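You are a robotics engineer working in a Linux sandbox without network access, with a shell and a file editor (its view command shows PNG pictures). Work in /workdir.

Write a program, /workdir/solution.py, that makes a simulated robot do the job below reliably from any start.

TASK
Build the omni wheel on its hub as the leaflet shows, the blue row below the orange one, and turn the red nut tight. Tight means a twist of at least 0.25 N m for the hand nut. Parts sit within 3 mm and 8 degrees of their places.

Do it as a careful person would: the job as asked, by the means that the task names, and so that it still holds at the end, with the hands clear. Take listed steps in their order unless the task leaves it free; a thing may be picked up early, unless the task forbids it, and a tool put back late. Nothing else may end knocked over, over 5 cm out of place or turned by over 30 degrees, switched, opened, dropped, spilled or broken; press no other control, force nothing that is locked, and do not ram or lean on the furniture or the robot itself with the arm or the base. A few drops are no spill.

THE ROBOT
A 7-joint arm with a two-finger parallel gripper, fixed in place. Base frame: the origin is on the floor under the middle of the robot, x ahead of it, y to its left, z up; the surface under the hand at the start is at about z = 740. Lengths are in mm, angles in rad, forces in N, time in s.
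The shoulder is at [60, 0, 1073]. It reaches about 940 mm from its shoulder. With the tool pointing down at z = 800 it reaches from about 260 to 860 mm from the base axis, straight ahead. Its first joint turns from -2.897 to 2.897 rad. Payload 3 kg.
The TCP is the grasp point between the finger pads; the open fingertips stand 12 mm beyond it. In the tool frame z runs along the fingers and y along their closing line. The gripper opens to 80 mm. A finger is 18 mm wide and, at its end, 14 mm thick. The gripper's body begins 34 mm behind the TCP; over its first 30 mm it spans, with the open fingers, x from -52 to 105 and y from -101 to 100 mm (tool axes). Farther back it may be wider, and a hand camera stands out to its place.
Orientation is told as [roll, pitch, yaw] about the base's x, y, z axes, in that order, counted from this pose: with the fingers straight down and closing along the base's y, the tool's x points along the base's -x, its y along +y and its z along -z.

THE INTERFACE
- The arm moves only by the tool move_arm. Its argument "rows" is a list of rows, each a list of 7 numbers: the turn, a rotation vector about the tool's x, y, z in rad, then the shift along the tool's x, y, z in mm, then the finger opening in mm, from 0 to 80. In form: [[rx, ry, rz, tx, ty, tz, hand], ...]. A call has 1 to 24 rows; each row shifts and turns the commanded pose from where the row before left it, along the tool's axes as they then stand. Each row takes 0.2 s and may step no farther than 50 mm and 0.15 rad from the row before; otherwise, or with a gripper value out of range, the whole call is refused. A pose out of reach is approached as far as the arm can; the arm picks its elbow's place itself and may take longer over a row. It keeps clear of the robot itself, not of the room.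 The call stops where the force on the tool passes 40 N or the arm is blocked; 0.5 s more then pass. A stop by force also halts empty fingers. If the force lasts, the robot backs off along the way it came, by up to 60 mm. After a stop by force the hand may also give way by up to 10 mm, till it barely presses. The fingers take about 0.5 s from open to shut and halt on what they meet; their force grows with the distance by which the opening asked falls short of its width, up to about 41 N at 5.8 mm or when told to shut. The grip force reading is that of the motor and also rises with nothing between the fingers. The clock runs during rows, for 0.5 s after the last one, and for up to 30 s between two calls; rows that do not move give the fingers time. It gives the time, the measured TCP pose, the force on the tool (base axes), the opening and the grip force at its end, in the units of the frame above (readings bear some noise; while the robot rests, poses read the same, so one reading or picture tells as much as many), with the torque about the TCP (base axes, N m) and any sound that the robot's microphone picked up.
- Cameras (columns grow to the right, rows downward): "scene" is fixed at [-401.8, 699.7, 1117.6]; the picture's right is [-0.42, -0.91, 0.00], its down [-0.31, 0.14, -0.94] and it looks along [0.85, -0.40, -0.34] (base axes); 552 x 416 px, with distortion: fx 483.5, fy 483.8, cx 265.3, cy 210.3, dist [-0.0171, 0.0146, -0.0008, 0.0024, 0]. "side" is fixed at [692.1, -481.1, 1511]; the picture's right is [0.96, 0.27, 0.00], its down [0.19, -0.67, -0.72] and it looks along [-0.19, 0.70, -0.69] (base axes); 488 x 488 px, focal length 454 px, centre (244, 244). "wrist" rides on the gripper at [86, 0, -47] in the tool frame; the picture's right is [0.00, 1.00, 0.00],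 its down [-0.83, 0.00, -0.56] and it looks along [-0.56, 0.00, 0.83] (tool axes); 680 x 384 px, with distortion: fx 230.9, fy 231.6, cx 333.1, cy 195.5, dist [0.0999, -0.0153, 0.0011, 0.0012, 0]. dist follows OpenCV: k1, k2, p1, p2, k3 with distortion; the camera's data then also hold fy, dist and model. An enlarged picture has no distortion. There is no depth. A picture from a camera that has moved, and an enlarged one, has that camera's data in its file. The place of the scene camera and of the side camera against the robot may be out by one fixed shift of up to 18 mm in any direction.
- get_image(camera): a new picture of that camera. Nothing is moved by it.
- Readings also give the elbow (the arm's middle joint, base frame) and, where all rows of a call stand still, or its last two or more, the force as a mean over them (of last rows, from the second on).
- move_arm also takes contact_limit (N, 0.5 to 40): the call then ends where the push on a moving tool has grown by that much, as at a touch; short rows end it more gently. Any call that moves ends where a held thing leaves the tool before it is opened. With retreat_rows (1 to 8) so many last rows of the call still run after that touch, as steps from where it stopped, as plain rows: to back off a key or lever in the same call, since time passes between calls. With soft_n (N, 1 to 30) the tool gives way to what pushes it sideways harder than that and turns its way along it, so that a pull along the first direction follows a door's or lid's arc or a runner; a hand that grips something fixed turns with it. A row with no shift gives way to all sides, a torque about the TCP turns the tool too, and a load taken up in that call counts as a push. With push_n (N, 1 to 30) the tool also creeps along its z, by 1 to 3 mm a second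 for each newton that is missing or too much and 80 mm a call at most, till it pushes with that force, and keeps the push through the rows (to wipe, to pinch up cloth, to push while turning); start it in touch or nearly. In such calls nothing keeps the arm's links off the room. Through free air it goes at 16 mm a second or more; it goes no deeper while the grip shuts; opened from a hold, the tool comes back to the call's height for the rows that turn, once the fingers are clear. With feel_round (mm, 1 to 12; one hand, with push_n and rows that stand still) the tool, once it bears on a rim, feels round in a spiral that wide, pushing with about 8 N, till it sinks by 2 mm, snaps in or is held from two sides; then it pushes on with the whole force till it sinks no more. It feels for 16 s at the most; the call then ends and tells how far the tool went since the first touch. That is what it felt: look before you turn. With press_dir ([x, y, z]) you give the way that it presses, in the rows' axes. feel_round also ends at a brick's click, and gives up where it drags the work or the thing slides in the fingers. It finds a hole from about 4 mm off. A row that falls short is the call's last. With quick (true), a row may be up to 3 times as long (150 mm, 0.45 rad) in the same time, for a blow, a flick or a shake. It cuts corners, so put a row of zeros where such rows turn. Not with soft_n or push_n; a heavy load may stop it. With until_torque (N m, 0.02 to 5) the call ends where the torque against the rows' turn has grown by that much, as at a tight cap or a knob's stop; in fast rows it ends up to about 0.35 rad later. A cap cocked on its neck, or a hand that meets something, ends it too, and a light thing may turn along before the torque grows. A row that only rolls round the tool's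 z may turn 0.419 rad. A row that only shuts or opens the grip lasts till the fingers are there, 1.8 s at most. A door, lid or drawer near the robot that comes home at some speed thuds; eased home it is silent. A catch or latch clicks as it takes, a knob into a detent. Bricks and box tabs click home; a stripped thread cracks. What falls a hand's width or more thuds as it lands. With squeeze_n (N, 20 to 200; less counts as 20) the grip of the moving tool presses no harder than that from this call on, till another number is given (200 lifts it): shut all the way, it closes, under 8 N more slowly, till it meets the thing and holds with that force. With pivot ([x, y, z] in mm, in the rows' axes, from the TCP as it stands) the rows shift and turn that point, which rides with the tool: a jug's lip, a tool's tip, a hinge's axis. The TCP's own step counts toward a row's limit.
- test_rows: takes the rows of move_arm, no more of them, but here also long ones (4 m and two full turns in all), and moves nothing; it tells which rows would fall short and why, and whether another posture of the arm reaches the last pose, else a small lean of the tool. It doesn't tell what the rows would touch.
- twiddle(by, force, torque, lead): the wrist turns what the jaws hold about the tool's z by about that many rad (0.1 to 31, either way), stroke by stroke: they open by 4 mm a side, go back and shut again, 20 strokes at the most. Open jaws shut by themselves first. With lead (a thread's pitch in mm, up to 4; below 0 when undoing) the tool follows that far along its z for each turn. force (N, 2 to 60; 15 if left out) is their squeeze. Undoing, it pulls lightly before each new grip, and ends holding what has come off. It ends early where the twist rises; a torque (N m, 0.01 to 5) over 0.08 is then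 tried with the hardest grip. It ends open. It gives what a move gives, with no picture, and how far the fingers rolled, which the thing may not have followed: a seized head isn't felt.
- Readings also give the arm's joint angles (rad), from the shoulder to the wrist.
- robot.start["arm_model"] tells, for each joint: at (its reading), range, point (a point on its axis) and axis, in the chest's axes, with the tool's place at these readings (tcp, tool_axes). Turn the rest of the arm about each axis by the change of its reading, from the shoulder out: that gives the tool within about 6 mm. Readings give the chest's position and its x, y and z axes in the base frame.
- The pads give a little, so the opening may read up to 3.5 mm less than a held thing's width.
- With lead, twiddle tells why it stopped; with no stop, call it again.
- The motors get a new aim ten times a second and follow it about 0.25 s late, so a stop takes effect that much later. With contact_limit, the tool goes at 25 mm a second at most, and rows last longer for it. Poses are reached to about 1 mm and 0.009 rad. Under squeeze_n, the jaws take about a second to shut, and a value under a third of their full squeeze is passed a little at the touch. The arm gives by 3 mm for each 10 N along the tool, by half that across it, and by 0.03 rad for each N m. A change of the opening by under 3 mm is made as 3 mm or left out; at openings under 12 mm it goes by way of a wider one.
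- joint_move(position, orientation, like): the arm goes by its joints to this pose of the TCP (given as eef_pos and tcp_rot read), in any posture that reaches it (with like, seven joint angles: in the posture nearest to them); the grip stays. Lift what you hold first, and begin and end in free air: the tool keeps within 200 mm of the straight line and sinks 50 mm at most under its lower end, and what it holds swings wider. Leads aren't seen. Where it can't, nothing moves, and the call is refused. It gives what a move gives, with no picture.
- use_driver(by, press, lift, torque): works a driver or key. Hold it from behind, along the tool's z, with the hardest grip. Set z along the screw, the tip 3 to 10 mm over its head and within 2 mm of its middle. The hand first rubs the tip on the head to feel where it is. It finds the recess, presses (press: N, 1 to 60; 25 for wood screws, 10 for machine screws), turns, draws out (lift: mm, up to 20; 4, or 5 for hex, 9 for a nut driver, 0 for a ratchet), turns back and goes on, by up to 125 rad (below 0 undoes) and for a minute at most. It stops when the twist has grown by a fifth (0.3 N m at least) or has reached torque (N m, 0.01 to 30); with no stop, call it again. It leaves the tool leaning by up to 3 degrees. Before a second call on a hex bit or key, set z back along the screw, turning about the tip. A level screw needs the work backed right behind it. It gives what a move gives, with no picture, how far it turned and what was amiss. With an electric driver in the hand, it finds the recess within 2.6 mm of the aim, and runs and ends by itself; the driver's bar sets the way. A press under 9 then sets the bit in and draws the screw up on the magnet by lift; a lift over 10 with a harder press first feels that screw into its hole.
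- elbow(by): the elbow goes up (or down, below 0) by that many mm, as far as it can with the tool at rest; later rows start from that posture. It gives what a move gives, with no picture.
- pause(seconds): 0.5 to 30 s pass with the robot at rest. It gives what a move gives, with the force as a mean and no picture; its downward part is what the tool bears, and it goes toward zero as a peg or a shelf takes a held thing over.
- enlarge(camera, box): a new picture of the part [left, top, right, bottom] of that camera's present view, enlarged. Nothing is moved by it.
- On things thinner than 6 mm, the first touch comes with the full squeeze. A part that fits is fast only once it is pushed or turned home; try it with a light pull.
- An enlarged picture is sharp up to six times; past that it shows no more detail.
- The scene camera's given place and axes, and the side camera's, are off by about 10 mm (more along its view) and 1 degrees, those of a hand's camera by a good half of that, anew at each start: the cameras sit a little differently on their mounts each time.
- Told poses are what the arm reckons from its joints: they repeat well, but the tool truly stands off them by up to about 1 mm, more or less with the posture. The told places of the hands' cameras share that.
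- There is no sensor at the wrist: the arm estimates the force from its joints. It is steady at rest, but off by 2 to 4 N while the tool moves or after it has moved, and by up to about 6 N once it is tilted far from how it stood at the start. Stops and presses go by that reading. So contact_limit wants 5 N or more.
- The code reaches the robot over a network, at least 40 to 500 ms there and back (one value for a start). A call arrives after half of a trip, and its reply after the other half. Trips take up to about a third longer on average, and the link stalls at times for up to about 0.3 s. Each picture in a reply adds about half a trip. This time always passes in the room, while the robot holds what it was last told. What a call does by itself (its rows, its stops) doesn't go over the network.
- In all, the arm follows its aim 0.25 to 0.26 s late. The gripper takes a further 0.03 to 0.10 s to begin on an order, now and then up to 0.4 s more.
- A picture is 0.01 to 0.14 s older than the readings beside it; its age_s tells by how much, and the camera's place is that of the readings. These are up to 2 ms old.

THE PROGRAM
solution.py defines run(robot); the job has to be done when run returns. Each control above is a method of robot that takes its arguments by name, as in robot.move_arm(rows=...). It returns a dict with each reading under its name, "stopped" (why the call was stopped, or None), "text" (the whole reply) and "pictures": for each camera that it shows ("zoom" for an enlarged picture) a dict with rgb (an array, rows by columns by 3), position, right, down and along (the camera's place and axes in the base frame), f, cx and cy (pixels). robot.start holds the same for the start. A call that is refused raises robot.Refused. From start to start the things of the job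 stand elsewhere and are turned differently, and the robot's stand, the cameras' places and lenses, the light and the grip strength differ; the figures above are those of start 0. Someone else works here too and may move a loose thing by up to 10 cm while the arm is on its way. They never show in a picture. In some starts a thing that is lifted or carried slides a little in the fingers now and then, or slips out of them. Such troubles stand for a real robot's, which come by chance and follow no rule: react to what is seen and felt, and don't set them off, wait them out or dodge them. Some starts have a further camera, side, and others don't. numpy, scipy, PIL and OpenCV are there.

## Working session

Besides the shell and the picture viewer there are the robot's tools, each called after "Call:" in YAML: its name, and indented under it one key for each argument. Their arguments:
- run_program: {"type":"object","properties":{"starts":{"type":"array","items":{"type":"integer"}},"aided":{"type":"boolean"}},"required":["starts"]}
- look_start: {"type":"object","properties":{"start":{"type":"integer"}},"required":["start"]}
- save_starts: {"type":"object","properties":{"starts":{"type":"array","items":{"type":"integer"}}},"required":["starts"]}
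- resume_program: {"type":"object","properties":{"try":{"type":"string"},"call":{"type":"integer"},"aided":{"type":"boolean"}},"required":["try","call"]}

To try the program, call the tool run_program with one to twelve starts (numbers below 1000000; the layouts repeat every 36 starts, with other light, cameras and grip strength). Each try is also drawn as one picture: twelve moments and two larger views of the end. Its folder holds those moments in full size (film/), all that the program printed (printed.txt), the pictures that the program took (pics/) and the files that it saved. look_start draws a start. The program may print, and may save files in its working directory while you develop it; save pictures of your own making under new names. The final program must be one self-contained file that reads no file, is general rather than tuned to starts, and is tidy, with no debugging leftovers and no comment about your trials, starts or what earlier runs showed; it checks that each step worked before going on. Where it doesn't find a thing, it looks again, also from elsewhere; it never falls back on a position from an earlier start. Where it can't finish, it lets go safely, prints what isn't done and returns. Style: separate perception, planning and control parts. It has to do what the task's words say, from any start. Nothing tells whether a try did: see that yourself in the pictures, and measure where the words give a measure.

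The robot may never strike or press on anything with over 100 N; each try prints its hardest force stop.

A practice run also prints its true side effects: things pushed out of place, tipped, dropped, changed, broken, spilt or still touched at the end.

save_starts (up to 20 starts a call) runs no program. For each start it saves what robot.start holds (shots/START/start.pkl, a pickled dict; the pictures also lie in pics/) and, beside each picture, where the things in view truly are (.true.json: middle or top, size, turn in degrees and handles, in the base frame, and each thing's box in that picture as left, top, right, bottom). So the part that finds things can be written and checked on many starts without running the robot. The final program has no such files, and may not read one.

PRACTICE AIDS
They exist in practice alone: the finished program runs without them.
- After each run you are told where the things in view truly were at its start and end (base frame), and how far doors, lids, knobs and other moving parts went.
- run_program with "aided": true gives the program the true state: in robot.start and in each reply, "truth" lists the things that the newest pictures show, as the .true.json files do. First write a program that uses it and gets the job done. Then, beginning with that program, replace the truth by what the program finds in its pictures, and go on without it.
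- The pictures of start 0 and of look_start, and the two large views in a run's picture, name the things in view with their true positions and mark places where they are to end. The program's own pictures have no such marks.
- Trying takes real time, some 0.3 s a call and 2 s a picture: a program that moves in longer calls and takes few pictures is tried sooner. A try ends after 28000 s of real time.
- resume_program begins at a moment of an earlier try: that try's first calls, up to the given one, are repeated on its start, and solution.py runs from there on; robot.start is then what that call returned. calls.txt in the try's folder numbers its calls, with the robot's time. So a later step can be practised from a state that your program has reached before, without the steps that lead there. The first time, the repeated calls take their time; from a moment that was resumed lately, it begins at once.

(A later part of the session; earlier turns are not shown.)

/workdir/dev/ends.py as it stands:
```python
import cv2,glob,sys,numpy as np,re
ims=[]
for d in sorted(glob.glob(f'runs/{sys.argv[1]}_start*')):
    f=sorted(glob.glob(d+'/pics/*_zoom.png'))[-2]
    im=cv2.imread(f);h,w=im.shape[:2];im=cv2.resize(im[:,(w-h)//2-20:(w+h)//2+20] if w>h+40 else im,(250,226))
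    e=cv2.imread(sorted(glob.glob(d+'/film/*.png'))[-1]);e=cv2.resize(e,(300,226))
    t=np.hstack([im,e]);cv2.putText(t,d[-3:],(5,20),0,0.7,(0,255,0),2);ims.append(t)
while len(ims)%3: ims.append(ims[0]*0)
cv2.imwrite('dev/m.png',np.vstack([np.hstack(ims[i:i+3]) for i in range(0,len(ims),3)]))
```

View /workdir/dev/m.png

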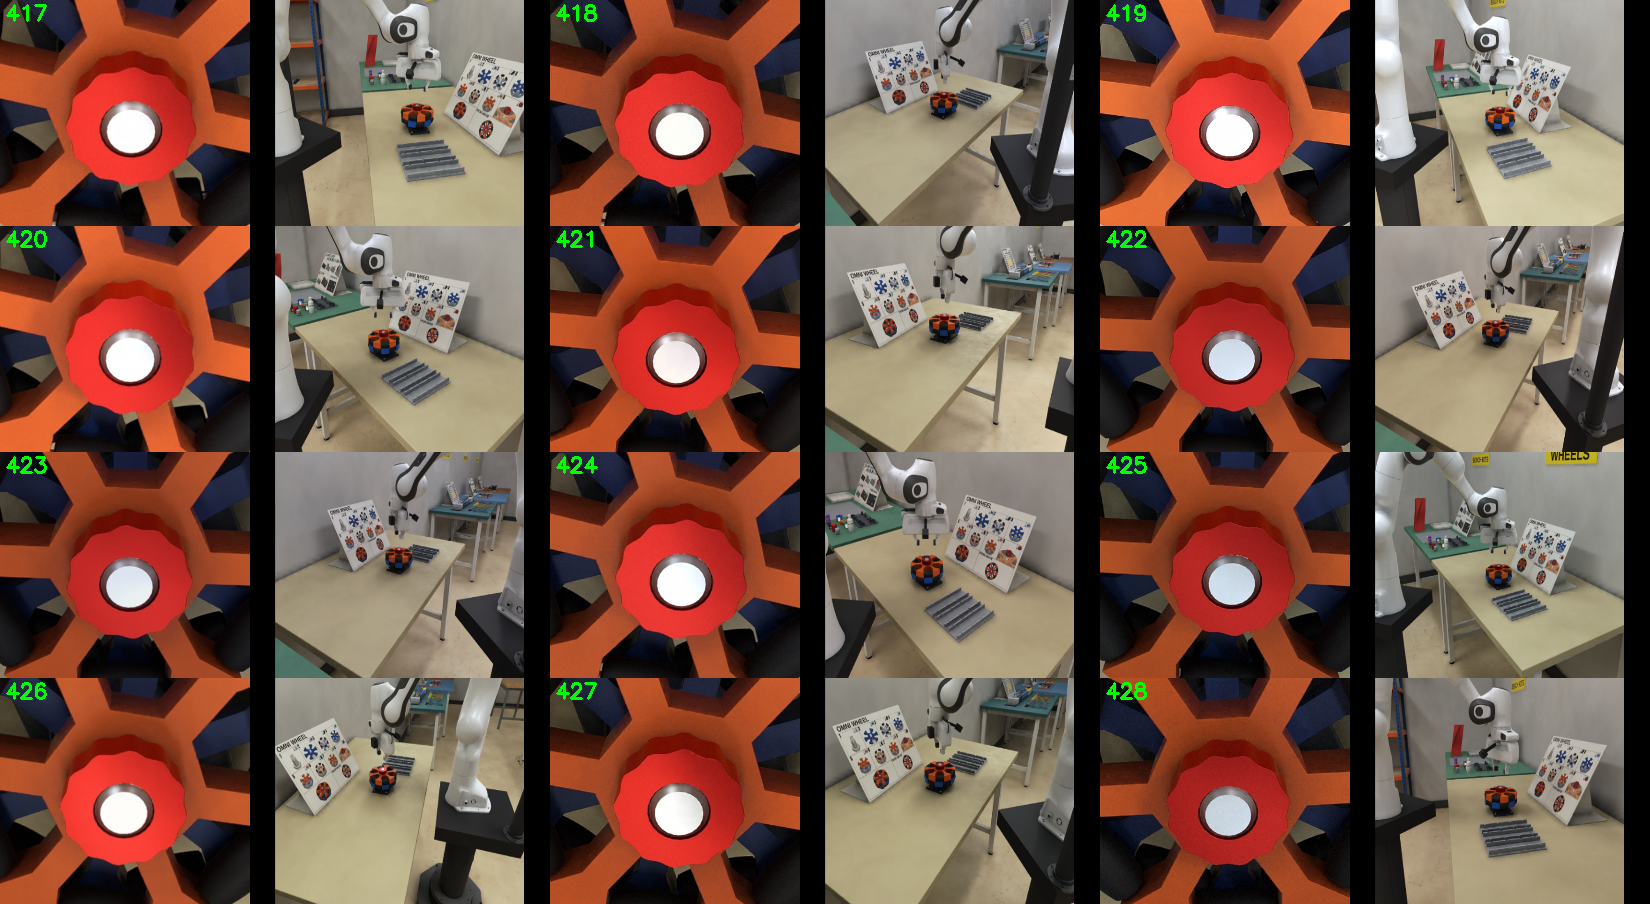

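Call:
run_program:
  starts: [429,430,431,432,433,434,435,436,437,438,439,440]

```text
start 429: the program ran to its end; ended at 909 s after 540 calls; force stops 0; side effects: none; picture: runs/045_start429/film.png
truly, at the start (base frame, mm): slotted carrier middle [211.0, 373.0, 747.0], turned 63.0 degrees; wheel roller middle [751.0, 149.0, 751.0], turned -55.0 degrees; wheel roller middle [514.0, 52.0, 751.0], turned -4.0 degrees; wheel roller middle [358.0, 290.0, 751.0], turned -130.0 degrees; wheel roller middle [504.0, 470.0, 751.0], turned 57.0 degrees; wheel roller middle [671.0, 117.0, 751.0], turned 132.0 degrees; wheel roller middle [789.0, 277.0, 751.0], turned 142.0 degrees; plain cover middle [50.0, 553.0, 744.0], turned 2.0 degrees; slotted carrier middle [293.0, 587.0, 747.0], turned -46.0 degrees; wheel roller middle [637.0, 375.0, 751.0], turned -137.0 degrees; wheel roller middle [572.0, 407.0, 751.0], turned -68.0 degrees; wheel roller middle [748.0, 366.0, 751.0], turned -83.0 degrees; wheel roller middle [723.0, 51.0, 751.0], turned -160.0 degrees; wheel roller middle [720.0, 316.0, 751.0], turned 123.0 degrees; wheel roller middle [367.0, 164.0, 751.0], turned 20.0 degrees; plain cover middle [163.0, 786.0, 744.0], turned 48.0 degrees
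truly, at the end (base frame, mm): slotted carrier middle [399.0, 414.0, 781.0], turned 74.0 degrees; wheel roller middle [415.0, 351.0, 808.0], turned 13.0 degrees; wheel roller middle [386.0, 477.0, 808.0], turned 13.0 degrees; wheel roller middle [417.0, 476.0, 785.0], turned 164.0 degrees; wheel roller middle [462.0, 429.0, 785.0], turned 104.0 degrees; wheel roller middle [338.0, 432.0, 808.0], turned 73.0 degrees; wheel roller middle [353.0, 369.0, 808.0], turned -47.0 degrees; plain cover middle [399.0, 414.0, 792.0], turned -46.0 degrees; slotted carrier middle [400.0, 414.0, 804.0], turned -47.0 degrees; wheel roller middle [337.0, 397.0, 785.0], turned -76.0 degrees; wheel roller middle [354.0, 460.0, 785.0], turned 44.0 degrees; wheel roller middle [447.0, 458.0, 808.0], turned -47.0 degrees; wheel roller middle [461.0, 395.0, 808.0], turned -107.0 degrees; wheel roller middle [444.0, 368.0, 785.0], turned -136.0 degrees; wheel roller middle [382.0, 352.0, 785.0], turned -16.0 degrees; plain cover middle [400.0, 414.0, 815.0], turned 13.0 degrees
The wheel is built and its nut is tight.

start 430: the program ran to its end; ended at 1052 s after 580 calls; force stops 0; side effects: none; picture: runs/045_start430/film.png
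truly, at the start (base frame, mm): slotted carrier middle [135.0, 378.0, 747.0], turned 44.0 degrees; wheel roller middle [359.0, 281.0, 751.0], turned -15.0 degrees; wheel roller middle [433.0, 466.0, 751.0], turned 19.0 degrees; wheel roller middle [526.0, -32.0, 751.0], turned 11.0 degrees; wheel roller middle [612.0, 32.0, 751.0], turned 162.0 degrees; wheel roller middle [412.0, 63.0, 751.0], turned -59.0 degrees; wheel roller middle [290.0, 176.0, 751.0], turned 78.0 degrees; plain cover middle [93.0, 656.0, 744.0], turned -55.0 degrees; slotted carrier middle [245.0, 531.0, 747.0], turned -143.0 degrees; wheel roller middle [483.0, 327.0, 751.0], turned 167.0 degrees; wheel roller middle [373.0, 107.0, 751.0], turned 165.0 degrees; wheel roller middle [469.0, 426.0, 751.0], turned 31.0 degrees; wheel roller middle [712.0, 168.0, 751.0], turned 154.0 degrees; wheel roller middle [260.0, 297.0, 751.0], turned -115.0 degrees; wheel roller middle [544.0, 127.0, 755.0], turned -124.0 degrees; plain cover middle [297.0, 770.0, 744.0], turned -99.0 degrees
truly, at the end (base frame, mm): slotted carrier middle [365.0, 378.0, 781.0], turned 14.0 degrees; wheel roller middle [409.0, 332.0, 785.0], turned 44.0 degrees; wheel roller middle [428.0, 394.0, 785.0], turned 104.0 degrees; wheel roller middle [318.0, 333.0, 808.0], turned 134.0 degrees; wheel roller middle [302.0, 396.0, 808.0], turned 74.0 degrees; wheel roller middle [410.0, 424.0, 808.0], turned -46.0 degrees; wheel roller middle [347.0, 316.0, 785.0], turned -16.0 degrees; plain cover middle [364.0, 378.0, 792.0], turned -106.0 degrees; slotted carrier middle [364.0, 378.0, 804.0], turned -166.0 degrees; wheel roller middle [320.0, 425.0, 785.0], turned -136.0 degrees; wheel roller middle [426.0, 361.0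, 808.0], turned -106.0 degrees; wheel roller middle [302.0, 362.0, 785.0], turned -77.0 degrees; wheel roller middle [349.0, 441.0, 808.0], turned -166.0 degrees; wheel roller middle [383.0, 441.0, 785.0], turned 164.0 degrees; wheel roller middle [380.0, 315.0, 808.0], turned -166.0 degrees; plain cover middle [364.0, 378.0, 815.0], turned -106.0 degrees
The wheel is built and its nut is tight.

start 431: the program ran to its end; ended at 748 s after 548 calls; force stops 0; side effects: none; picture: runs/045_start431/film.png
truly, at the start (base frame, mm): slotted carrier middle [169.0, 403.0, 747.0], turned -47.0 degrees; wheel roller middle [293.0, 325.0, 751.0], turned 60.0 degrees; wheel roller middle [374.0, 163.0, 751.0], turned -119.0 degrees; wheel roller middle [605.0, 329.0, 751.0], turned 31.0 degrees; wheel roller middle [414.0, 83.0, 751.0], turned -75.0 degrees; wheel roller middle [327.0, 268.0, 751.0], turned -17.0 degrees; wheel roller middle [709.0, -62.0, 751.0], turned 153.0 degrees; plain cover middle [28.0, 534.0, 744.0], turned 147.0 degrees; slotted carrier middle [294.0, 547.0, 747.0], turned -43.0 degrees; wheel roller middle [240.0, 278.0, 751.0], turned -26.0 degrees; wheel roller middle [413.0, 498.0, 751.0], turned 14.0 degrees; wheel roller middle [688.0, 84.0, 751.0], turned -110.0 degrees; wheel roller middle [399.0, 240.0, 751.0], turned -101.0 degrees; wheel roller middle [707.0, 214.0, 751.0], turned -56.0 degrees; wheel roller middle [627.0, -11.0, 751.0], turned 115.0 degrees; plain cover middle [155.0, 721.0, 744.0], turned 4.0 degrees
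truly, at the end (base frame, mm): slotted carrier middle [400.0, 343.0, 781.0], turned -107.0 degrees; wheel roller middle [384.0, 407.0, 808.0], turned 14.0 degrees; wheel roller middle [336.0, 328.0, 785.0], turned -77.0 degrees; wheel roller middle [381.0, 281.0, 785.0], turned -17.0 degrees; wheel roller middle [446.0, 388.0, 808.0], turned -46.0 degrees; wheel roller middle [355.0, 390.0, 785.0], turned 43.0 degrees; wheel roller middle [461.0, 324.0, 808.0], turned 74.0 degrees; plain cover middle [400.0, 343.0, 792.0], turned 73.0 degrees; slotted carrier middle [399.0, 343.0, 804.0], turned -46.0 degrees; wheel roller middle [419.0, 405.0, 785.0], turned -17.0 degrees; wheel roller middle [462.0, 358.0, 785.0], turned 103.0 degrees; wheel roller middle [353.0, 298.0, 808.0], turned -46.0 degrees; wheel roller middle [444.0, 295.0, 785.0], turned -137.0 degrees; wheel roller middle [337.0, 361.0, 808.0], turned -106.0 degrees; wheel roller middle [415.0, 280.0, 808.0], turned -167.0 degrees; plain cover middle [399.0, 343.0, 815.0], turned -46.0 degrees
The wheel is built and its nut is tight.

start 432: the program ran to its end; ended at 765 s after 589 calls; force stops 0; side effects: none; picture: runs/045_start432/film.png
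truly, at the start (base frame, mm): slotted carrier middle [269.0, 333.0, 747.0], turned 56.0 degrees; wheel roller middle [589.0, 236.0, 751.0], turned 103.0 degrees; wheel roller middle [366.0, 241.0, 751.0], turned -105.0 degrees; wheel roller middle [602.0, 150.0, 755.0], turned -132.0 degrees; wheel roller middle [614.0, 421.0, 751.0], turned -173.0 degrees; wheel roller middle [899.0, 87.0, 751.0], turned -8.0 degrees; wheel roller middle [438.0, 225.0, 751.0], turned -134.0 degrees; plain cover middle [181.0, 559.0, 744.0], turned -69.0 degrees; slotted carrier middle [398.0, 482.0, 747.0], turned -46.0 degrees; wheel roller middle [372.0, 173.0, 751.0], turned -138.0 degrees; wheel roller middle [515.0, 26.0, 751.0], turned -65.0 degrees; wheel roller middle [632.0, -81.0, 751.0], turned 163.0 degrees; wheel roller middle [490.0, 83.0, 751.0], turned 33.0 degrees; wheel roller middle [808.0, 233.0, 751.0], turned 147.0 degrees; wheel roller middle [854.0, 13.0, 751.0], turned -89.0 degrees; plain cover middle [384.0, 723.0, 744.0], turned 144.0 degrees
truly, at the end (base frame, mm): slotted carrier middle [506.0, 307.0, 781.0], turned 14.0 degrees; wheel roller middle [524.0, 370.0, 785.0], turned 164.0 degrees; wheel roller middle [443.0, 292.0, 785.0], turned -76.0 degrees; wheel roller middle [551.0, 353.0, 808.0], turned 135.0 degrees; wheel roller middle [460.0, 355.0, 785.0], turned 44.0 degrees; wheel roller middle [568.0, 290.0, 808.0], turned -105.0 degrees; wheel roller middle [569.0, 323.0, 785.0], turned -76.0 degrees; plain cover middle [506.0, 307.0, 792.0], turned -106.0 degrees; slotted carrier middle [506.0, 307.0, 804.0], turned -45.0 degrees; wheel roller middle [487.0, 245.0, 785.0], turned 164.0 degrees; wheel roller middle [489.0, 370.0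, 808.0], turned 15.0 degrees; wheel roller middle [460.0, 261.0, 808.0], turned 135.0 degrees; wheel roller middle [551.0, 260.0, 785.0], turned 44.0 degrees; wheel roller middle [443.0, 324.0, 808.0], turned -105.0 degrees; wheel roller middle [522.0, 244.0, 808.0], turned 16.0 degrees; plain cover middle [506.0, 307.0, 815.0], turned 135.0 degrees
The wheel is built and its nut is tight.

start 433: the program ran to its end; ended at 860 s after 559 calls; force stops 0; side effects: none; picture: runs/045_start433/film.png
truly, at the start (base frame, mm): slotted carrier middle [230.0, 380.0, 747.0], turned -47.0 degrees; wheel roller middle [345.0, 254.0, 751.0], turned 43.0 degrees; wheel roller middle [448.0, 253.0, 751.0], turned 33.0 degrees; wheel roller middle [835.0, 35.0, 751.0], turned -66.0 degrees; wheel roller middle [385.0, 200.0, 751.0], turned -168.0 degrees; wheel roller middle [367.0, 340.0, 751.0], turned -29.0 degrees; wheel roller middle [601.0, 332.0, 751.0], turned -130.0 degrees; plain cover middle [62.0, 618.0, 744.0], turned 162.0 degrees; slotted carrier middle [381.0, 526.0, 747.0], turned -32.0 degrees; wheel roller middle [405.0, 123.0, 751.0], turned -58.0 degrees; wheel roller middle [460.0, 158.0, 751.0], turned 92.0 degrees; wheel roller middle [787.0, 191.0, 751.0], turned -141.0 degrees; wheel roller middle [502.0, 445.0, 751.0], turned 38.0 degrees; wheel roller middle [663.0, 318.0, 751.0], turned -170.0 degrees; wheel roller middle [754.0, 285.0, 751.0], turned 83.0 degrees; plain cover middle [304.0, 760.0, 744.0], turned -7.0 degrees
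truly, at the end (base frame, mm): slotted carrier middle [470.0, 343.0, 781.0], turned -47.0 degrees; wheel roller middle [407.0, 328.0, 785.0], turned 103.0 degrees; wheel roller middle [407.0, 361.0, 808.0], turned 73.0 degrees; wheel roller middle [485.0, 279.0, 808.0], turned 14.0 degrees; wheel roller middle [451.0, 280.0, 785.0], turned 163.0 degrees; wheel roller middle [534.0, 358.0, 785.0], turned -77.0 degrees; wheel roller middle [426.0, 390.0, 785.0], turned -137.0 degrees; plain cover middle [470.0, 343.0, 792.0], turned 133.0 degrees; slotted carrier middle [470.0, 343.0, 804.0], turned -47.0 degrees; wheel roller middle [517.0, 387.0, 808.0], turned -47.0 degrees; wheel roller middle [515.0, 296.0, 785.0], turned 43.0 degrees; wheel roller middle [423.0, 299.0, 808.0], turned -47.0 degrees; wheel roller middle [489.0, 405.0, 785.0], turned -17.0 degrees; wheel roller middle [532.0, 325.0, 808.0], turned -107.0 degrees; wheel roller middle [455.0, 405.0, 808.0], turned -167.0 degrees; plain cover middle [470.0, 343.0, 815.0], turned -47.0 degrees
Trying again: a move was cut short (stopped in row 12: the held thing left the tool; the commanded pose is now the measured one).
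The wheel is built and its nut is tight.

start 434: the program ran to its end; ended at 970 s after 643 calls; force stops 0; side effects: none; picture: runs/045_start434/film.png
truly, at the start (base frame, mm): slotted carrier middle [215.0, 469.0, 747.0], turned -114.0 degrees; wheel roller middle [361.0, 284.0, 751.0], turned -165.0 degrees; wheel roller middle [529.0, 512.0, 751.0], turned 152.0 degrees; wheel roller middle [609.0, 71.0, 751.0], turned -169.0 degrees; wheel roller middle [498.0, 145.0, 751.0], turned 154.0 degrees; wheel roller middle [776.0, 82.0, 751.0], turned -180.0 degrees; wheel roller middle [533.0, 214.0, 755.0], turned 55.0 degrees; plain cover middle [34.0, 678.0, 744.0], turned -24.0 degrees; slotted carrier middle [351.0, 617.0, 747.0], turned -41.0 degrees; wheel roller middle [399.0, 379.0, 751.0], turned 149.0 degrees; wheel roller middle [695.0, 271.0, 755.0], turned 63.0 degrees; wheel roller middle [467.0, 231.0, 753.0], turned -131.0 degrees; wheel roller middle [784.0, 325.0, 751.0], turned 136.0 degrees; wheel roller middle [569.0, 118.0, 751.0], turned -102.0 degrees; wheel roller middle [410.0, 201.0, 751.0], turned 159.0 degrees; plain cover middle [199.0, 820.0, 744.0], turned -144.0 degrees
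truly, at the end (base frame, mm): slotted carrier middle [435.0, 449.0, 781.0], turned -107.0 degrees; wheel roller middle [498.0, 464.0, 785.0], turned -77.0 degrees; wheel roller middle [416.0, 386.0, 785.0], turned 163.0 degrees; wheel roller middle [419.0, 513.0, 808.0], turned -166.0 degrees; wheel roller middle [372.0, 434.0, 785.0], turned 103.0 degrees; wheel roller middle [373.0, 467.0, 808.0], turned -106.0 degrees; wheel roller middle [451.0, 386.0, 808.0], turned -166.0 degrees; plain cover middle [435.0, 449.0, 792.0], turned -47.0 degrees; slotted carrier middle [435.0, 449.0, 804.0], turned -46.0 degrees; wheel roller middle [391.0, 497.0, 785.0], turned -137.0 degrees; wheel roller middle [497.0, 432.0, 808.0], turned -106.0 degrees; wheel roller middle [388.0, 404.0, 808.0], turned -46.0 degrees; wheel roller middle [481.0, 494.0, 808.0], turned 133.0 degrees; wheel roller middle [480.0, 401.0, 785.0], turned -137.0 degrees; wheel roller middle [453.0, 511.0, 785.0], turned 163.0 degrees; plain cover middle [435.0, 449.0, 815.0], turned -106.0 degrees
The wheel is built and its nut is tight.

start 435: the program ran to its end; ended at 821 s after 608 calls; force stops 0; side effects: none; picture: runs/045_start435/film.png
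truly, at the start (base frame, mm): slotted carrier middle [328.0, 370.0, 747.0], turned 33.0 degrees; wheel roller middle [572.0, 241.0, 751.0], turned 161.0 degrees; wheel roller middle [648.0, 3.0, 751.0], turned -50.0 degrees; wheel roller middle [537.0, 87.0, 751.0], turned 177.0 degrees; wheel roller middle [581.0, 460.0, 751.0], turned 48.0 degrees; wheel roller middle [921.0, 135.0, 751.0], turned 59.0 degrees; wheel roller middle [690.0, 364.0, 751.0], turned -169.0 degrees; plain cover middle [165.0, 529.0, 744.0], turned -40.0 degrees; slotted carrier middle [475.0, 504.0, 747.0], turned -49.0 degrees; wheel roller middle [501.0, 178.0, 751.0], turned 171.0 degrees; wheel roller middle [819.0, 71.0, 751.0], turned -133.0 degrees; wheel roller middle [737.0, 314.0, 751.0], turned -52.0 degrees; wheel roller middle [636.0, 415.0, 751.0], turned 133.0 degrees; wheel roller middle [905.0, 211.0, 751.0], turned -155.0 degrees; wheel roller middle [454.0, 250.0, 751.0], turned 86.0 degrees; plain cover middle [370.0, 761.0, 744.0], turned 165.0 degrees
truly, at the end (base frame, mm): slotted carrier middle [541.0, 343.0, 781.0], turned 13.0 degrees; wheel roller middle [525.0, 406.0, 808.0], turned -165.0 degrees; wheel roller middle [479.0, 360.0, 808.0], turned -105.0 degrees; wheel roller middle [586.0, 296.0, 785.0], turned 43.0 degrees; wheel roller middle [604.0, 358.0, 785.0], turned 104.0 degrees; wheel roller middle [603.0, 326.0, 808.0], turned 75.0 degrees; wheel roller middle [496.0, 390.0, 785.0], turned -136.0 degrees; plain cover middle [541.0, 343.0, 792.0], turned -107.0 degrees; slotted carrier middle [541.0, 343.0, 804.0], turned -45.0 degrees; wheel roller middle [478.0, 327.0, 785.0], turned 104.0 degrees; wheel roller middle [495.0, 297.0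, 808.0], turned -45.0 degrees; wheel roller middle [523.0, 280.0, 785.0], turned -17.0 degrees; wheel roller middle [587.0, 389.0, 808.0], turned 136.0 degrees; wheel roller middle [557.0, 281.0, 808.0], turned -165.0 degrees; wheel roller middle [559.0, 405.0, 785.0], turned 163.0 degrees; plain cover middle [541.0, 343.0, 815.0], turned 135.0 degrees
The wheel is built and its nut is tight.

start 436: the program ran to its end; ended at 892 s after 598 calls; force stops 0; side effects: none; picture: runs/045_start436/film.png
truly, at the start (base frame, mm): slotted carrier middle [165.0, 424.0, 747.0], turned 149.0 degrees; wheel roller middle [363.0, 285.0, 751.0], turned 89.0 degrees; wheel roller middle [422.0, 140.0, 751.0], turned 165.0 degrees; wheel roller middle [772.0, 261.0, 751.0], turned 27.0 degrees; wheel roller middle [678.0, 100.0, 751.0], turned 9.0 degrees; wheel roller middle [555.0, -3.0, 751.0], turned 115.0 degrees; wheel roller middle [832.0, 169.0, 751.0], turned -56.0 degrees; plain cover middle [31.0, 638.0, 744.0], turned -35.0 degrees; slotted carrier middle [304.0, 580.0, 747.0], turned -65.0 degrees; wheel roller middle [484.0, 85.0, 751.0], turned -21.0 degrees; wheel roller middle [523.0, 427.0, 751.0], turned 158.0 degrees; wheel roller middle [599.0, 348.0, 751.0], turned 109.0 degrees; wheel roller middle [292.0, 245.0, 751.0], turned -76.0 degrees; wheel roller middle [474.0, 497.0, 751.0], turned -126.0 degrees; wheel roller middle [697.0, 281.0, 751.0], turned -143.0 degrees; plain cover middle [164.0, 810.0, 744.0], turned -45.0 degrees
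truly, at the end (base frame, mm): slotted carrier middle [399.0, 414.0, 781.0], turned 134.0 degrees; wheel roller middle [354.0, 461.0, 785.0], turned 44.0 degrees; wheel roller middle [446.0, 367.0, 785.0], turned 44.0 degrees; wheel roller middle [383.0, 477.0, 808.0], turned 13.0 degrees; wheel roller middle [337.0, 431.0, 808.0], turned 74.0 degrees; wheel roller middle [353.0, 369.0, 808.0], turned -46.0 degrees; wheel roller middle [414.0, 351.0, 808.0], turned -167.0 degrees; plain cover middle [399.0, 414.0, 792.0], turned -106.0 degrees; slotted carrier middle [400.0, 414.0, 804.0], turned -106.0 degrees; wheel roller middle [447.0, 458.0, 808.0], turned 134.0 degrees; wheel roller middle [417.0, 476.0, 785.0], turned 164.0 degrees; wheel roller middle [382.0, 351.0, 785.0], turned 165.0 degrees; wheel roller middle [336.0, 397.0, 785.0], turned -76.0 degrees; wheel roller middle [462.0, 430.0, 785.0], turned 104.0 degrees; wheel roller middle [462.0, 395.0, 808.0], turned -106.0 degrees; plain cover middle [400.0, 414.0, 815.0], turned -106.0 degrees
The wheel is built and its nut is tight.

start 437: the program ran to its end; ended at 1049 s after 590 calls; force stops 0; side effects: none; picture: runs/045_start437/film.png
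truly, at the start (base frame, mm): slotted carrier middle [207.0, 327.0, 747.0], turned -94.0 degrees; wheel roller middle [336.0, 230.0, 751.0], turned 180.0 degrees; wheel roller middle [695.0, -154.0, 751.0], turned -71.0 degrees; wheel roller middle [619.0, 250.0, 751.0], turned 66.0 degrees; wheel roller middle [723.0, -9.0, 751.0], turned -161.0 degrees; wheel roller middle [508.0, -4.0, 751.0], turned 137.0 degrees; wheel roller middle [520.0, 247.0, 751.0], turned 49.0 degrees; plain cover middle [20.0, 468.0, 744.0], turned 30.0 degrees; slotted carrier middle [329.0, 482.0, 747.0], turned -50.0 degrees; wheel roller middle [427.0, 59.0, 751.0], turned -100.0 degrees; wheel roller middle [544.0, 365.0, 751.0], turned -149.0 degrees; wheel roller middle [317.0, 151.0, 751.0], turned -172.0 degrees; wheel roller middle [431.0, 180.0, 751.0], turned -87.0 degrees; wheel roller middle [484.0, 398.0, 751.0], turned 30.0 degrees; wheel roller middle [561.0, 300.0, 751.0], turned -27.0 degrees; plain cover middle [179.0, 649.0, 744.0], turned 140.0 degrees
truly, at the end (base frame, mm): slotted carrier middle [435.0, 307.0, 781.0], turned -107.0 degrees; wheel roller middle [372.0, 292.0, 785.0], turned 103.0 degrees; wheel roller middle [497.0, 289.0, 808.0], turned 74.0 degrees; wheel roller middle [479.0, 260.0, 785.0], turned 43.0 degrees; wheel roller middle [450.0, 244.0, 808.0], turned -166.0 degrees; wheel roller middle [372.0, 325.0, 808.0], turned 73.0 degrees; wheel roller middle [388.0, 262.0, 808.0], turned 134.0 degrees; plain cover middle [435.0, 307.0, 792.0], turned -47.0 degrees; slotted carrier middle [435.0, 307.0, 804.0], turned -46.0 degrees; wheel roller middle [419.0, 370.0, 808.0], turned 14.0 degrees; wheel roller middle [453.0, 370.0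, 785.0], turned 163.0 degrees; wheel roller middle [482.0, 352.0, 808.0], turned 133.0 degrees; wheel roller middle [416.0, 245.0, 785.0], turned -17.0 degrees; wheel roller middle [498.0, 323.0, 785.0], turned 103.0 degrees; wheel roller middle [390.0, 355.0, 785.0], turned 43.0 degrees; plain cover middle [435.0, 307.0, 815.0], turned 74.0 degrees
The wheel is built and its nut is tight.

start 438: the program ran to its end; ended at 851 s after 624 calls; force stops 0; side effects: none; picture: runs/045_start438/film.png
truly, at the start (base frame, mm): slotted carrier middle [358.0, 482.0, 747.0], turned -52.0 degrees; wheel roller middle [845.0, 28.0, 751.0], turned 84.0 degrees; wheel roller middle [581.0, 520.0, 751.0], turned 7.0 degrees; wheel roller middle [741.0, 419.0, 751.0], turned 58.0 degrees; wheel roller middle [507.0, 239.0, 751.0], turned 85.0 degrees; wheel roller middle [655.0, 358.0, 751.0], turned 10.0 degrees; wheel roller middle [675.0, 38.0, 751.0], turned 54.0 degrees; plain cover middle [174.0, 677.0, 744.0], turned -155.0 degrees; slotted carrier middle [471.0, 634.0, 747.0], turned -39.0 degrees; wheel roller middle [354.0, 308.0, 751.0], turned -45.0 degrees; wheel roller middle [534.0, 300.0, 751.0], turned -62.0 degrees; wheel roller middle [644.0, 543.0, 751.0], turned 117.0 degrees; wheel roller middle [767.0, 88.0, 751.0], turned -126.0 degrees; wheel roller middle [738.0, -13.0, 751.0], turned 5.0 degrees; wheel roller middle [842.0, 277.0, 751.0], turned -28.0 degrees; plain cover middle [299.0, 825.0, 744.0], turned -135.0 degrees
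truly, at the end (base frame, mm): slotted carrier middle [541.0, 414.0, 781.0], turned -46.0 degrees; wheel roller middle [604.0, 399.0, 808.0], turned -104.0 degrees; wheel roller middle [586.0, 366.0, 785.0], turned -136.0 degrees; wheel roller middle [478.0, 398.0, 785.0], turned 104.0 degrees; wheel roller middle [497.0, 461.0, 785.0], turned 44.0 degrees; wheel roller middle [559.0, 476.0, 785.0], turned -16.0 degrees; wheel roller middle [497.0, 367.0, 808.0], turned 136.0 degrees; plain cover middle [541.0, 414.0, 792.0], turned 134.0 degrees; slotted carrier middle [541.0, 414.0, 804.0], turned -44.0 degrees; wheel roller middle [523.0, 352.0, 785.0], turned -16.0 degrees; wheel roller middle [604.0, 429.0, 785.0], turned -76.0 degrees; wheel roller middle [522.0, 476.0, 808.0], turned 17.0 degrees; wheel roller middle [478.0, 429.0, 808.0], turned -104.0 degrees; wheel roller middle [560.0, 352.0, 808.0], turned 16.0 degrees; wheel roller middle [585.0, 460.0, 808.0], turned -44.0 degrees; plain cover middle [541.0, 414.0, 815.0], turned -164.0 degrees
Trying again: a move was cut short (stopped in row 9: the held thing left the tool; the commanded pose is now the measured one).
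The wheel is built and its nut is tight.

start 439: the program ran to its end; ended at 841 s after 633 calls; force stops 0; side effects: none; picture: runs/045_start439/film.png
truly, at the start (base frame, mm): slotted carrier middle [512.0, 236.0, 747.0], turned -145.0 degrees; wheel roller middle [808.0, -187.0, 751.0], turned -177.0 degrees; wheel roller middle [641.0, -506.0, 751.0], turned -4.0 degrees; wheel roller middle [549.0, -104.0, 751.0], turned 41.0 degrees; wheel roller middle [489.0, -368.0, 751.0], turned 106.0 degrees; wheel roller middle [496.0, -285.0, 751.0], turned 110.0 degrees; wheel roller middle [677.0, -420.0, 751.0], turned -98.0 degrees; plain cover middle [599.0, 475.0, 744.0], turned -73.0 degrees; slotted carrier middle [743.0, 206.0, 747.0], turned -73.0 degrees; wheel roller middle [770.0, 58.0, 751.0], turned -19.0 degrees; wheel roller middle [565.0, 38.0, 751.0], turned -27.0 degrees; wheel roller middle [818.0, -6.0, 751.0], turned -81.0 degrees; wheel roller middle [493.0, -143.0, 751.0], turned -81.0 degrees; wheel roller middle [727.0, -176.0, 755.0], turned -172.0 degrees; wheel roller middle [808.0, -106.0, 751.0], turned -130.0 degrees; plain cover middle [793.0, 427.0, 744.0], turned -85.0 degrees
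truly, at the end (base frame, mm): slotted carrier middle [675.0, 10.0, 781.0], turned -151.0 degrees; wheel roller middle [674.0, -55.0, 785.0], turned 179.0 degrees; wheel roller middle [707.0, -46.0, 808.0], turned 30.0 degrees; wheel roller middle [619.0, 43.0, 785.0], turned 59.0 degrees; wheel roller middle [642.0, 66.0, 808.0], turned -150.0 degrees; wheel roller middle [707.0, 66.0, 808.0], turned 150.0 degrees; wheel roller middle [610.0, 10.0, 808.0], turned -90.0 degrees; plain cover middle [675.0, 10.0, 792.0], turned -91.0 degrees; slotted carrier middle [675.0, 10.0, 804.0], turned -90.0 degrees; wheel roller middle [739.0, 10.0, 808.0], turned -90.0 degrees; wheel roller middle [732.0, 42.0, 785.0], turned -61.0 degrees; wheel roller middle [643.0, -46.0, 808.0], turned -30.0 degrees; wheel roller middle [731.0, -23.0, 785.0], turned 59.0 degrees; wheel roller middle [618.0, -21.0, 785.0], turned -60.0 degrees; wheel roller middle [676.0, 75.0, 785.0], turned 179.0 degrees; plain cover middle [675.0, 10.0, 815.0], turned -90.0 degrees
The wheel is built and its nut is tight.

start 440: the program ran to its end; ended at 833 s after 627 calls; force stops 0; side effects: none; picture: runs/045_start440/film.png
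truly, at the start (base frame, mm): slotted carrier middle [273.0, 435.0, 747.0], turned 129.0 degrees; wheel roller middle [565.0, 387.0, 751.0], turned 26.0 degrees; wheel roller middle [494.0, 144.0, 751.0], turned 59.0 degrees; wheel roller middle [438.0, 220.0, 751.0], turned -27.0 degrees; wheel roller middle [817.0, 273.0, 751.0], turned 112.0 degrees; wheel roller middle [563.0, 78.0, 751.0], turned 59.0 degrees; wheel roller middle [728.0, 103.0, 751.0], turned 78.0 degrees; plain cover middle [116.0, 600.0, 744.0], turned -38.0 degrees; slotted carrier middle [367.0, 612.0, 747.0], turned -57.0 degrees; wheel roller middle [503.0, 500.0, 751.0], turned 161.0 degrees; wheel roller middle [482.0, 275.0, 751.0], turned -38.0 degrees; wheel roller middle [622.0, 15.0, 751.0], turned -52.0 degrees; wheel roller middle [598.0, 482.0, 751.0], turned -147.0 degrees; wheel roller middle [378.0, 313.0, 751.0], turned -110.0 degrees; wheel roller middle [830.0, 176.0, 751.0], turned 34.0 degrees; plain cover middle [205.0, 793.0, 744.0], turned 145.0 degrees
truly, at the end (base frame, mm): slotted carrier middle [470.0, 413.0, 781.0], turned 134.0 degrees; wheel roller middle [408.0, 397.0, 785.0], turned -76.0 degrees; wheel roller middle [489.0, 352.0, 808.0], turned -163.0 degrees; wheel roller middle [453.0, 351.0, 785.0], turned -16.0 degrees; wheel roller middle [514.0, 461.0, 808.0], turned 137.0 degrees; wheel roller middle [533.0, 399.0, 808.0], turned 77.0 degrees; wheel roller middle [453.0, 476.0, 808.0], turned -163.0 degrees; plain cover middle [470.0, 414.0, 792.0], turned -106.0 degrees; slotted carrier middle [470.0, 414.0, 804.0], turned -103.0 degrees; wheel roller middle [515.0, 367.0, 785.0], turned 44.0 degrees; wheel roller middle [488.0, 476.0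, 785.0], turned -16.0 degrees; wheel roller middle [407.0, 428.0, 808.0], turned -103.0 degrees; wheel roller middle [425.0, 460.0, 785.0], turned -136.0 degrees; wheel roller middle [533.0, 429.0, 785.0], turned -76.0 degrees; wheel roller middle [427.0, 366.0, 808.0], turned 137.0 degrees; plain cover middle [470.0, 414.0, 815.0], turned 137.0 degrees
Trying again: a move was cut short (stopped in row 5: the held thing left the tool; the commanded pose is now the measured one).
Trying again: a move was cut short (stopped in row 8: the held thing left the tool; the commanded pose is now the measured one).
The wheel is built and its nut is tight.
```

```bash
cd /workdir && md5sum solution.py && python dev/ends.py 045; echo; cat runs/04[345]_start*/printed.txt | sed 's/row [0-9]*/row N/' | sort | uniq -c; echo; grep -c "Trying again" runs/04[345]_start*/printed.txt | grep -v ":0"; echo; grep -n "Trying again" runs/043_start*/printed.txt | cut -c1-170; echo; grep -n -i "torque\|TIGHT" solution.py | head -40
```

```text
2a8f03d9e45709a69ef56c16ff13ca7d  solution.py

     36 The wheel is built and its nut is tight.
     16 Trying again: a move was cut short (stopped in row N: the held thing left the tool; the commanded pose is now the measured one).
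      1 Trying again: the camera couldn't be calibrated.
      2 Trying again: the plate is caught on the hub.

runs/043_start405/printed.txt:1
runs/043_start407/printed.txt:1
runs/043_start409/printed.txt:1
runs/043_start411/printed.txt:1
runs/043_start413/printed.txt:3
runs/043_start416/printed.txt:4
runs/044_start419/printed.txt:1
runs/044_start427/printed.txt:3
runs/045_start433/printed.txt:1
runs/045_start438/printed.txt:1
runs/045_start440/printed.txt:2

runs/043_start405/printed.txt:1:Trying again: the plate is caught on the hub.
runs/043_start407/printed.txt:1:Trying again: a move was cut short (stopped in row 4: the held thing left the tool; the commanded pose is now the measured one).
runs/043_start409/printed.txt:1:Trying again: a move was cut short (stopped in row 8: the held thing left the tool; the commanded pose is now the measured one).
runs/043_start411/printed.txt:1:Trying again: a move was cut short (stopped in row 4: the held thing left the tool; the commanded pose is now the measured one).
runs/043_start413/printed.txt:1:Trying again: a move was cut short (stopped in row 5: the held thing left the tool; the commanded pose is now the measured one).
runs/043_start413/printed.txt:2:Trying again: a move was cut short (stopped in row 4: the held thing left the tool; the commanded pose is now the measured one).
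runs/043_start413/printed.txt:3:Trying again: a move was cut short (stopped in row 15: the held thing left the tool; the commanded pose is now the measured one).
runs/043_start416/printed.txt:1:Trying again: a move was cut short (stopped in row 4: the held thing left the tool; the commanded pose is now the measured one).
runs/043_start416/printed.txt:2:Trying again: a move was cut short (stopped in row 4: the held thing left the tool; the commanded pose is now the measured one).
runs/043_start416/printed.txt:3:Trying again: a move was cut short (stopped in row 5: the held thing left the tool; the commanded pose is now the measured one).
runs/043_start416/printed.txt:4:Trying again: the plate is caught on the hub.

1:"""Builds the omni wheel on its hub in the leaflet's order and turns the nut tight.
38:TIGHT = 0.25                       # the nut's least twist, in N m
1341:def tightness(slack):
1453:        if np.isinf(cost + tightness(slack)):
1456:    return max(cost, 4 * strain(tool.along(z=-APPROACH))) + tightness(slack)
1517:            cost += tightness(min(room.slack(tool.raised(up), opening) for up in (2, 30)))
1533:        return 4 * strain(tool) + tightness(slack) + turning(tool, present)
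1547:        return 4 * strain(tool) + turning(tool, present) + tightness(room.slack(tool, 70))
1739:    def torque(self):
1829:    def spin(self, turn, torque):
1831:        self.reading = self.robot.twiddle(by=turn, torque=torque, lead=0.01)
1835:    def twist(self, turn, torque):
1836:        """One slow stroke about the tool's z. Gives whether the twist rose to the torque."""
1838:        self.follow(stroke, until_torque=torque)
1839:        return "torque" in (self.reading["stopped"] or "")
2512:    def tighten(self, nut):
2517:        idle = arm.torque
2518:        tight = any(arm.twist(0.23, 2 * TIGHT) or arm.torque - idle > 1.8 * TIGHT for _ in range(4))
2521:        return tight
2536:        if not self.tighten(nut):
2537:            raise Mishap("the nut doesn't get tight")
2565:        print("The wheel is built and its nut is tight.")
```

View /workdir/dev/m.png

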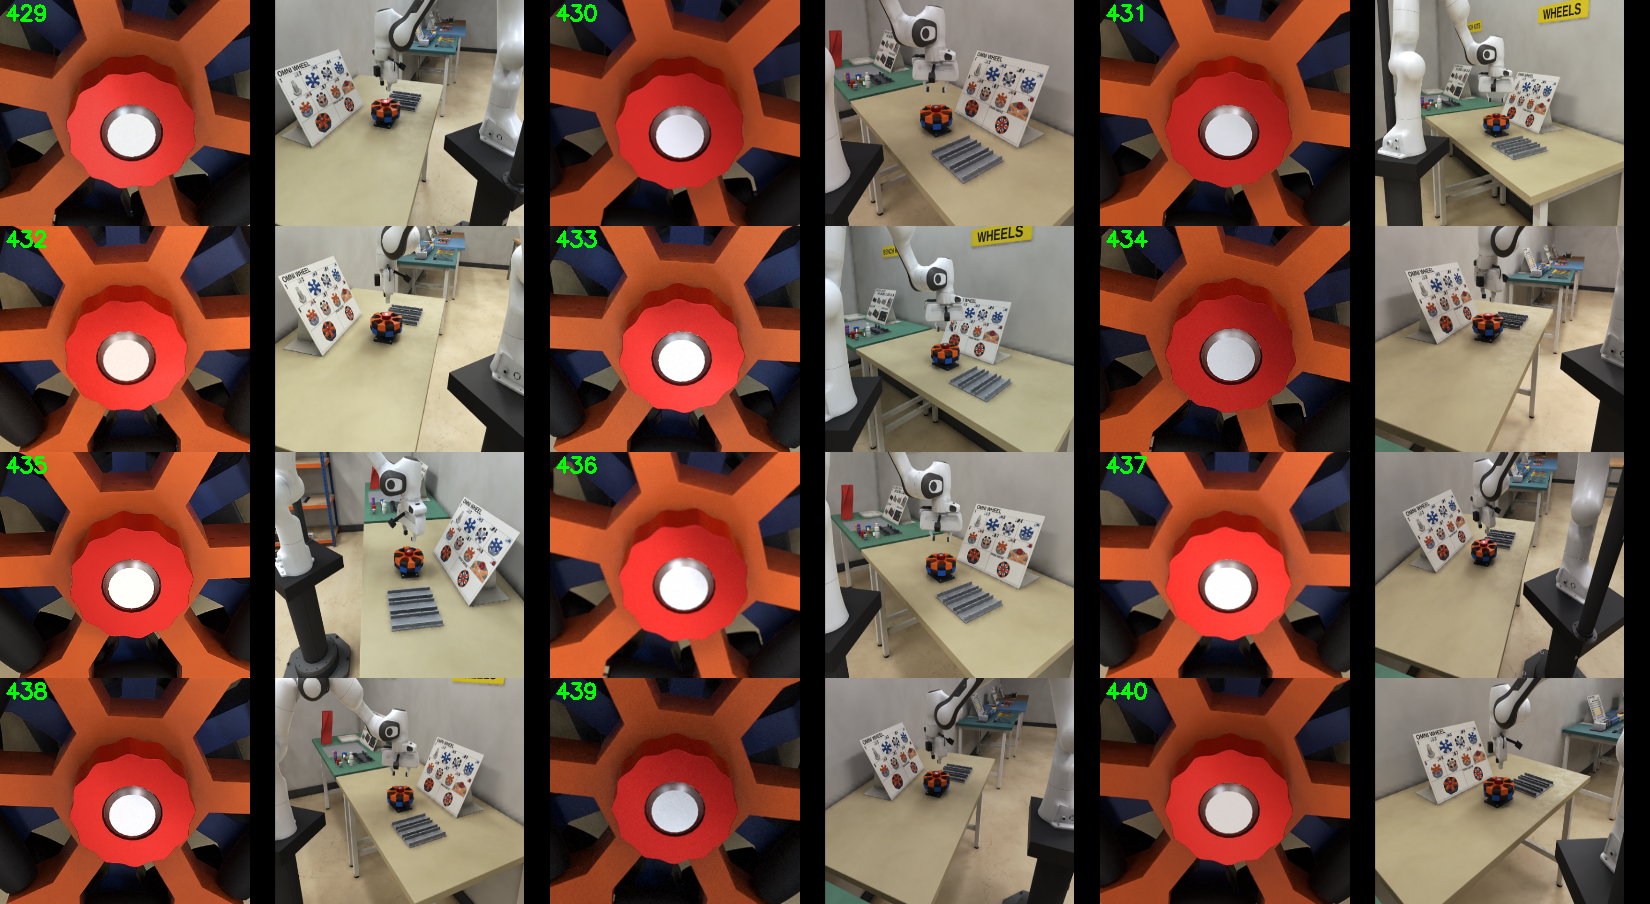

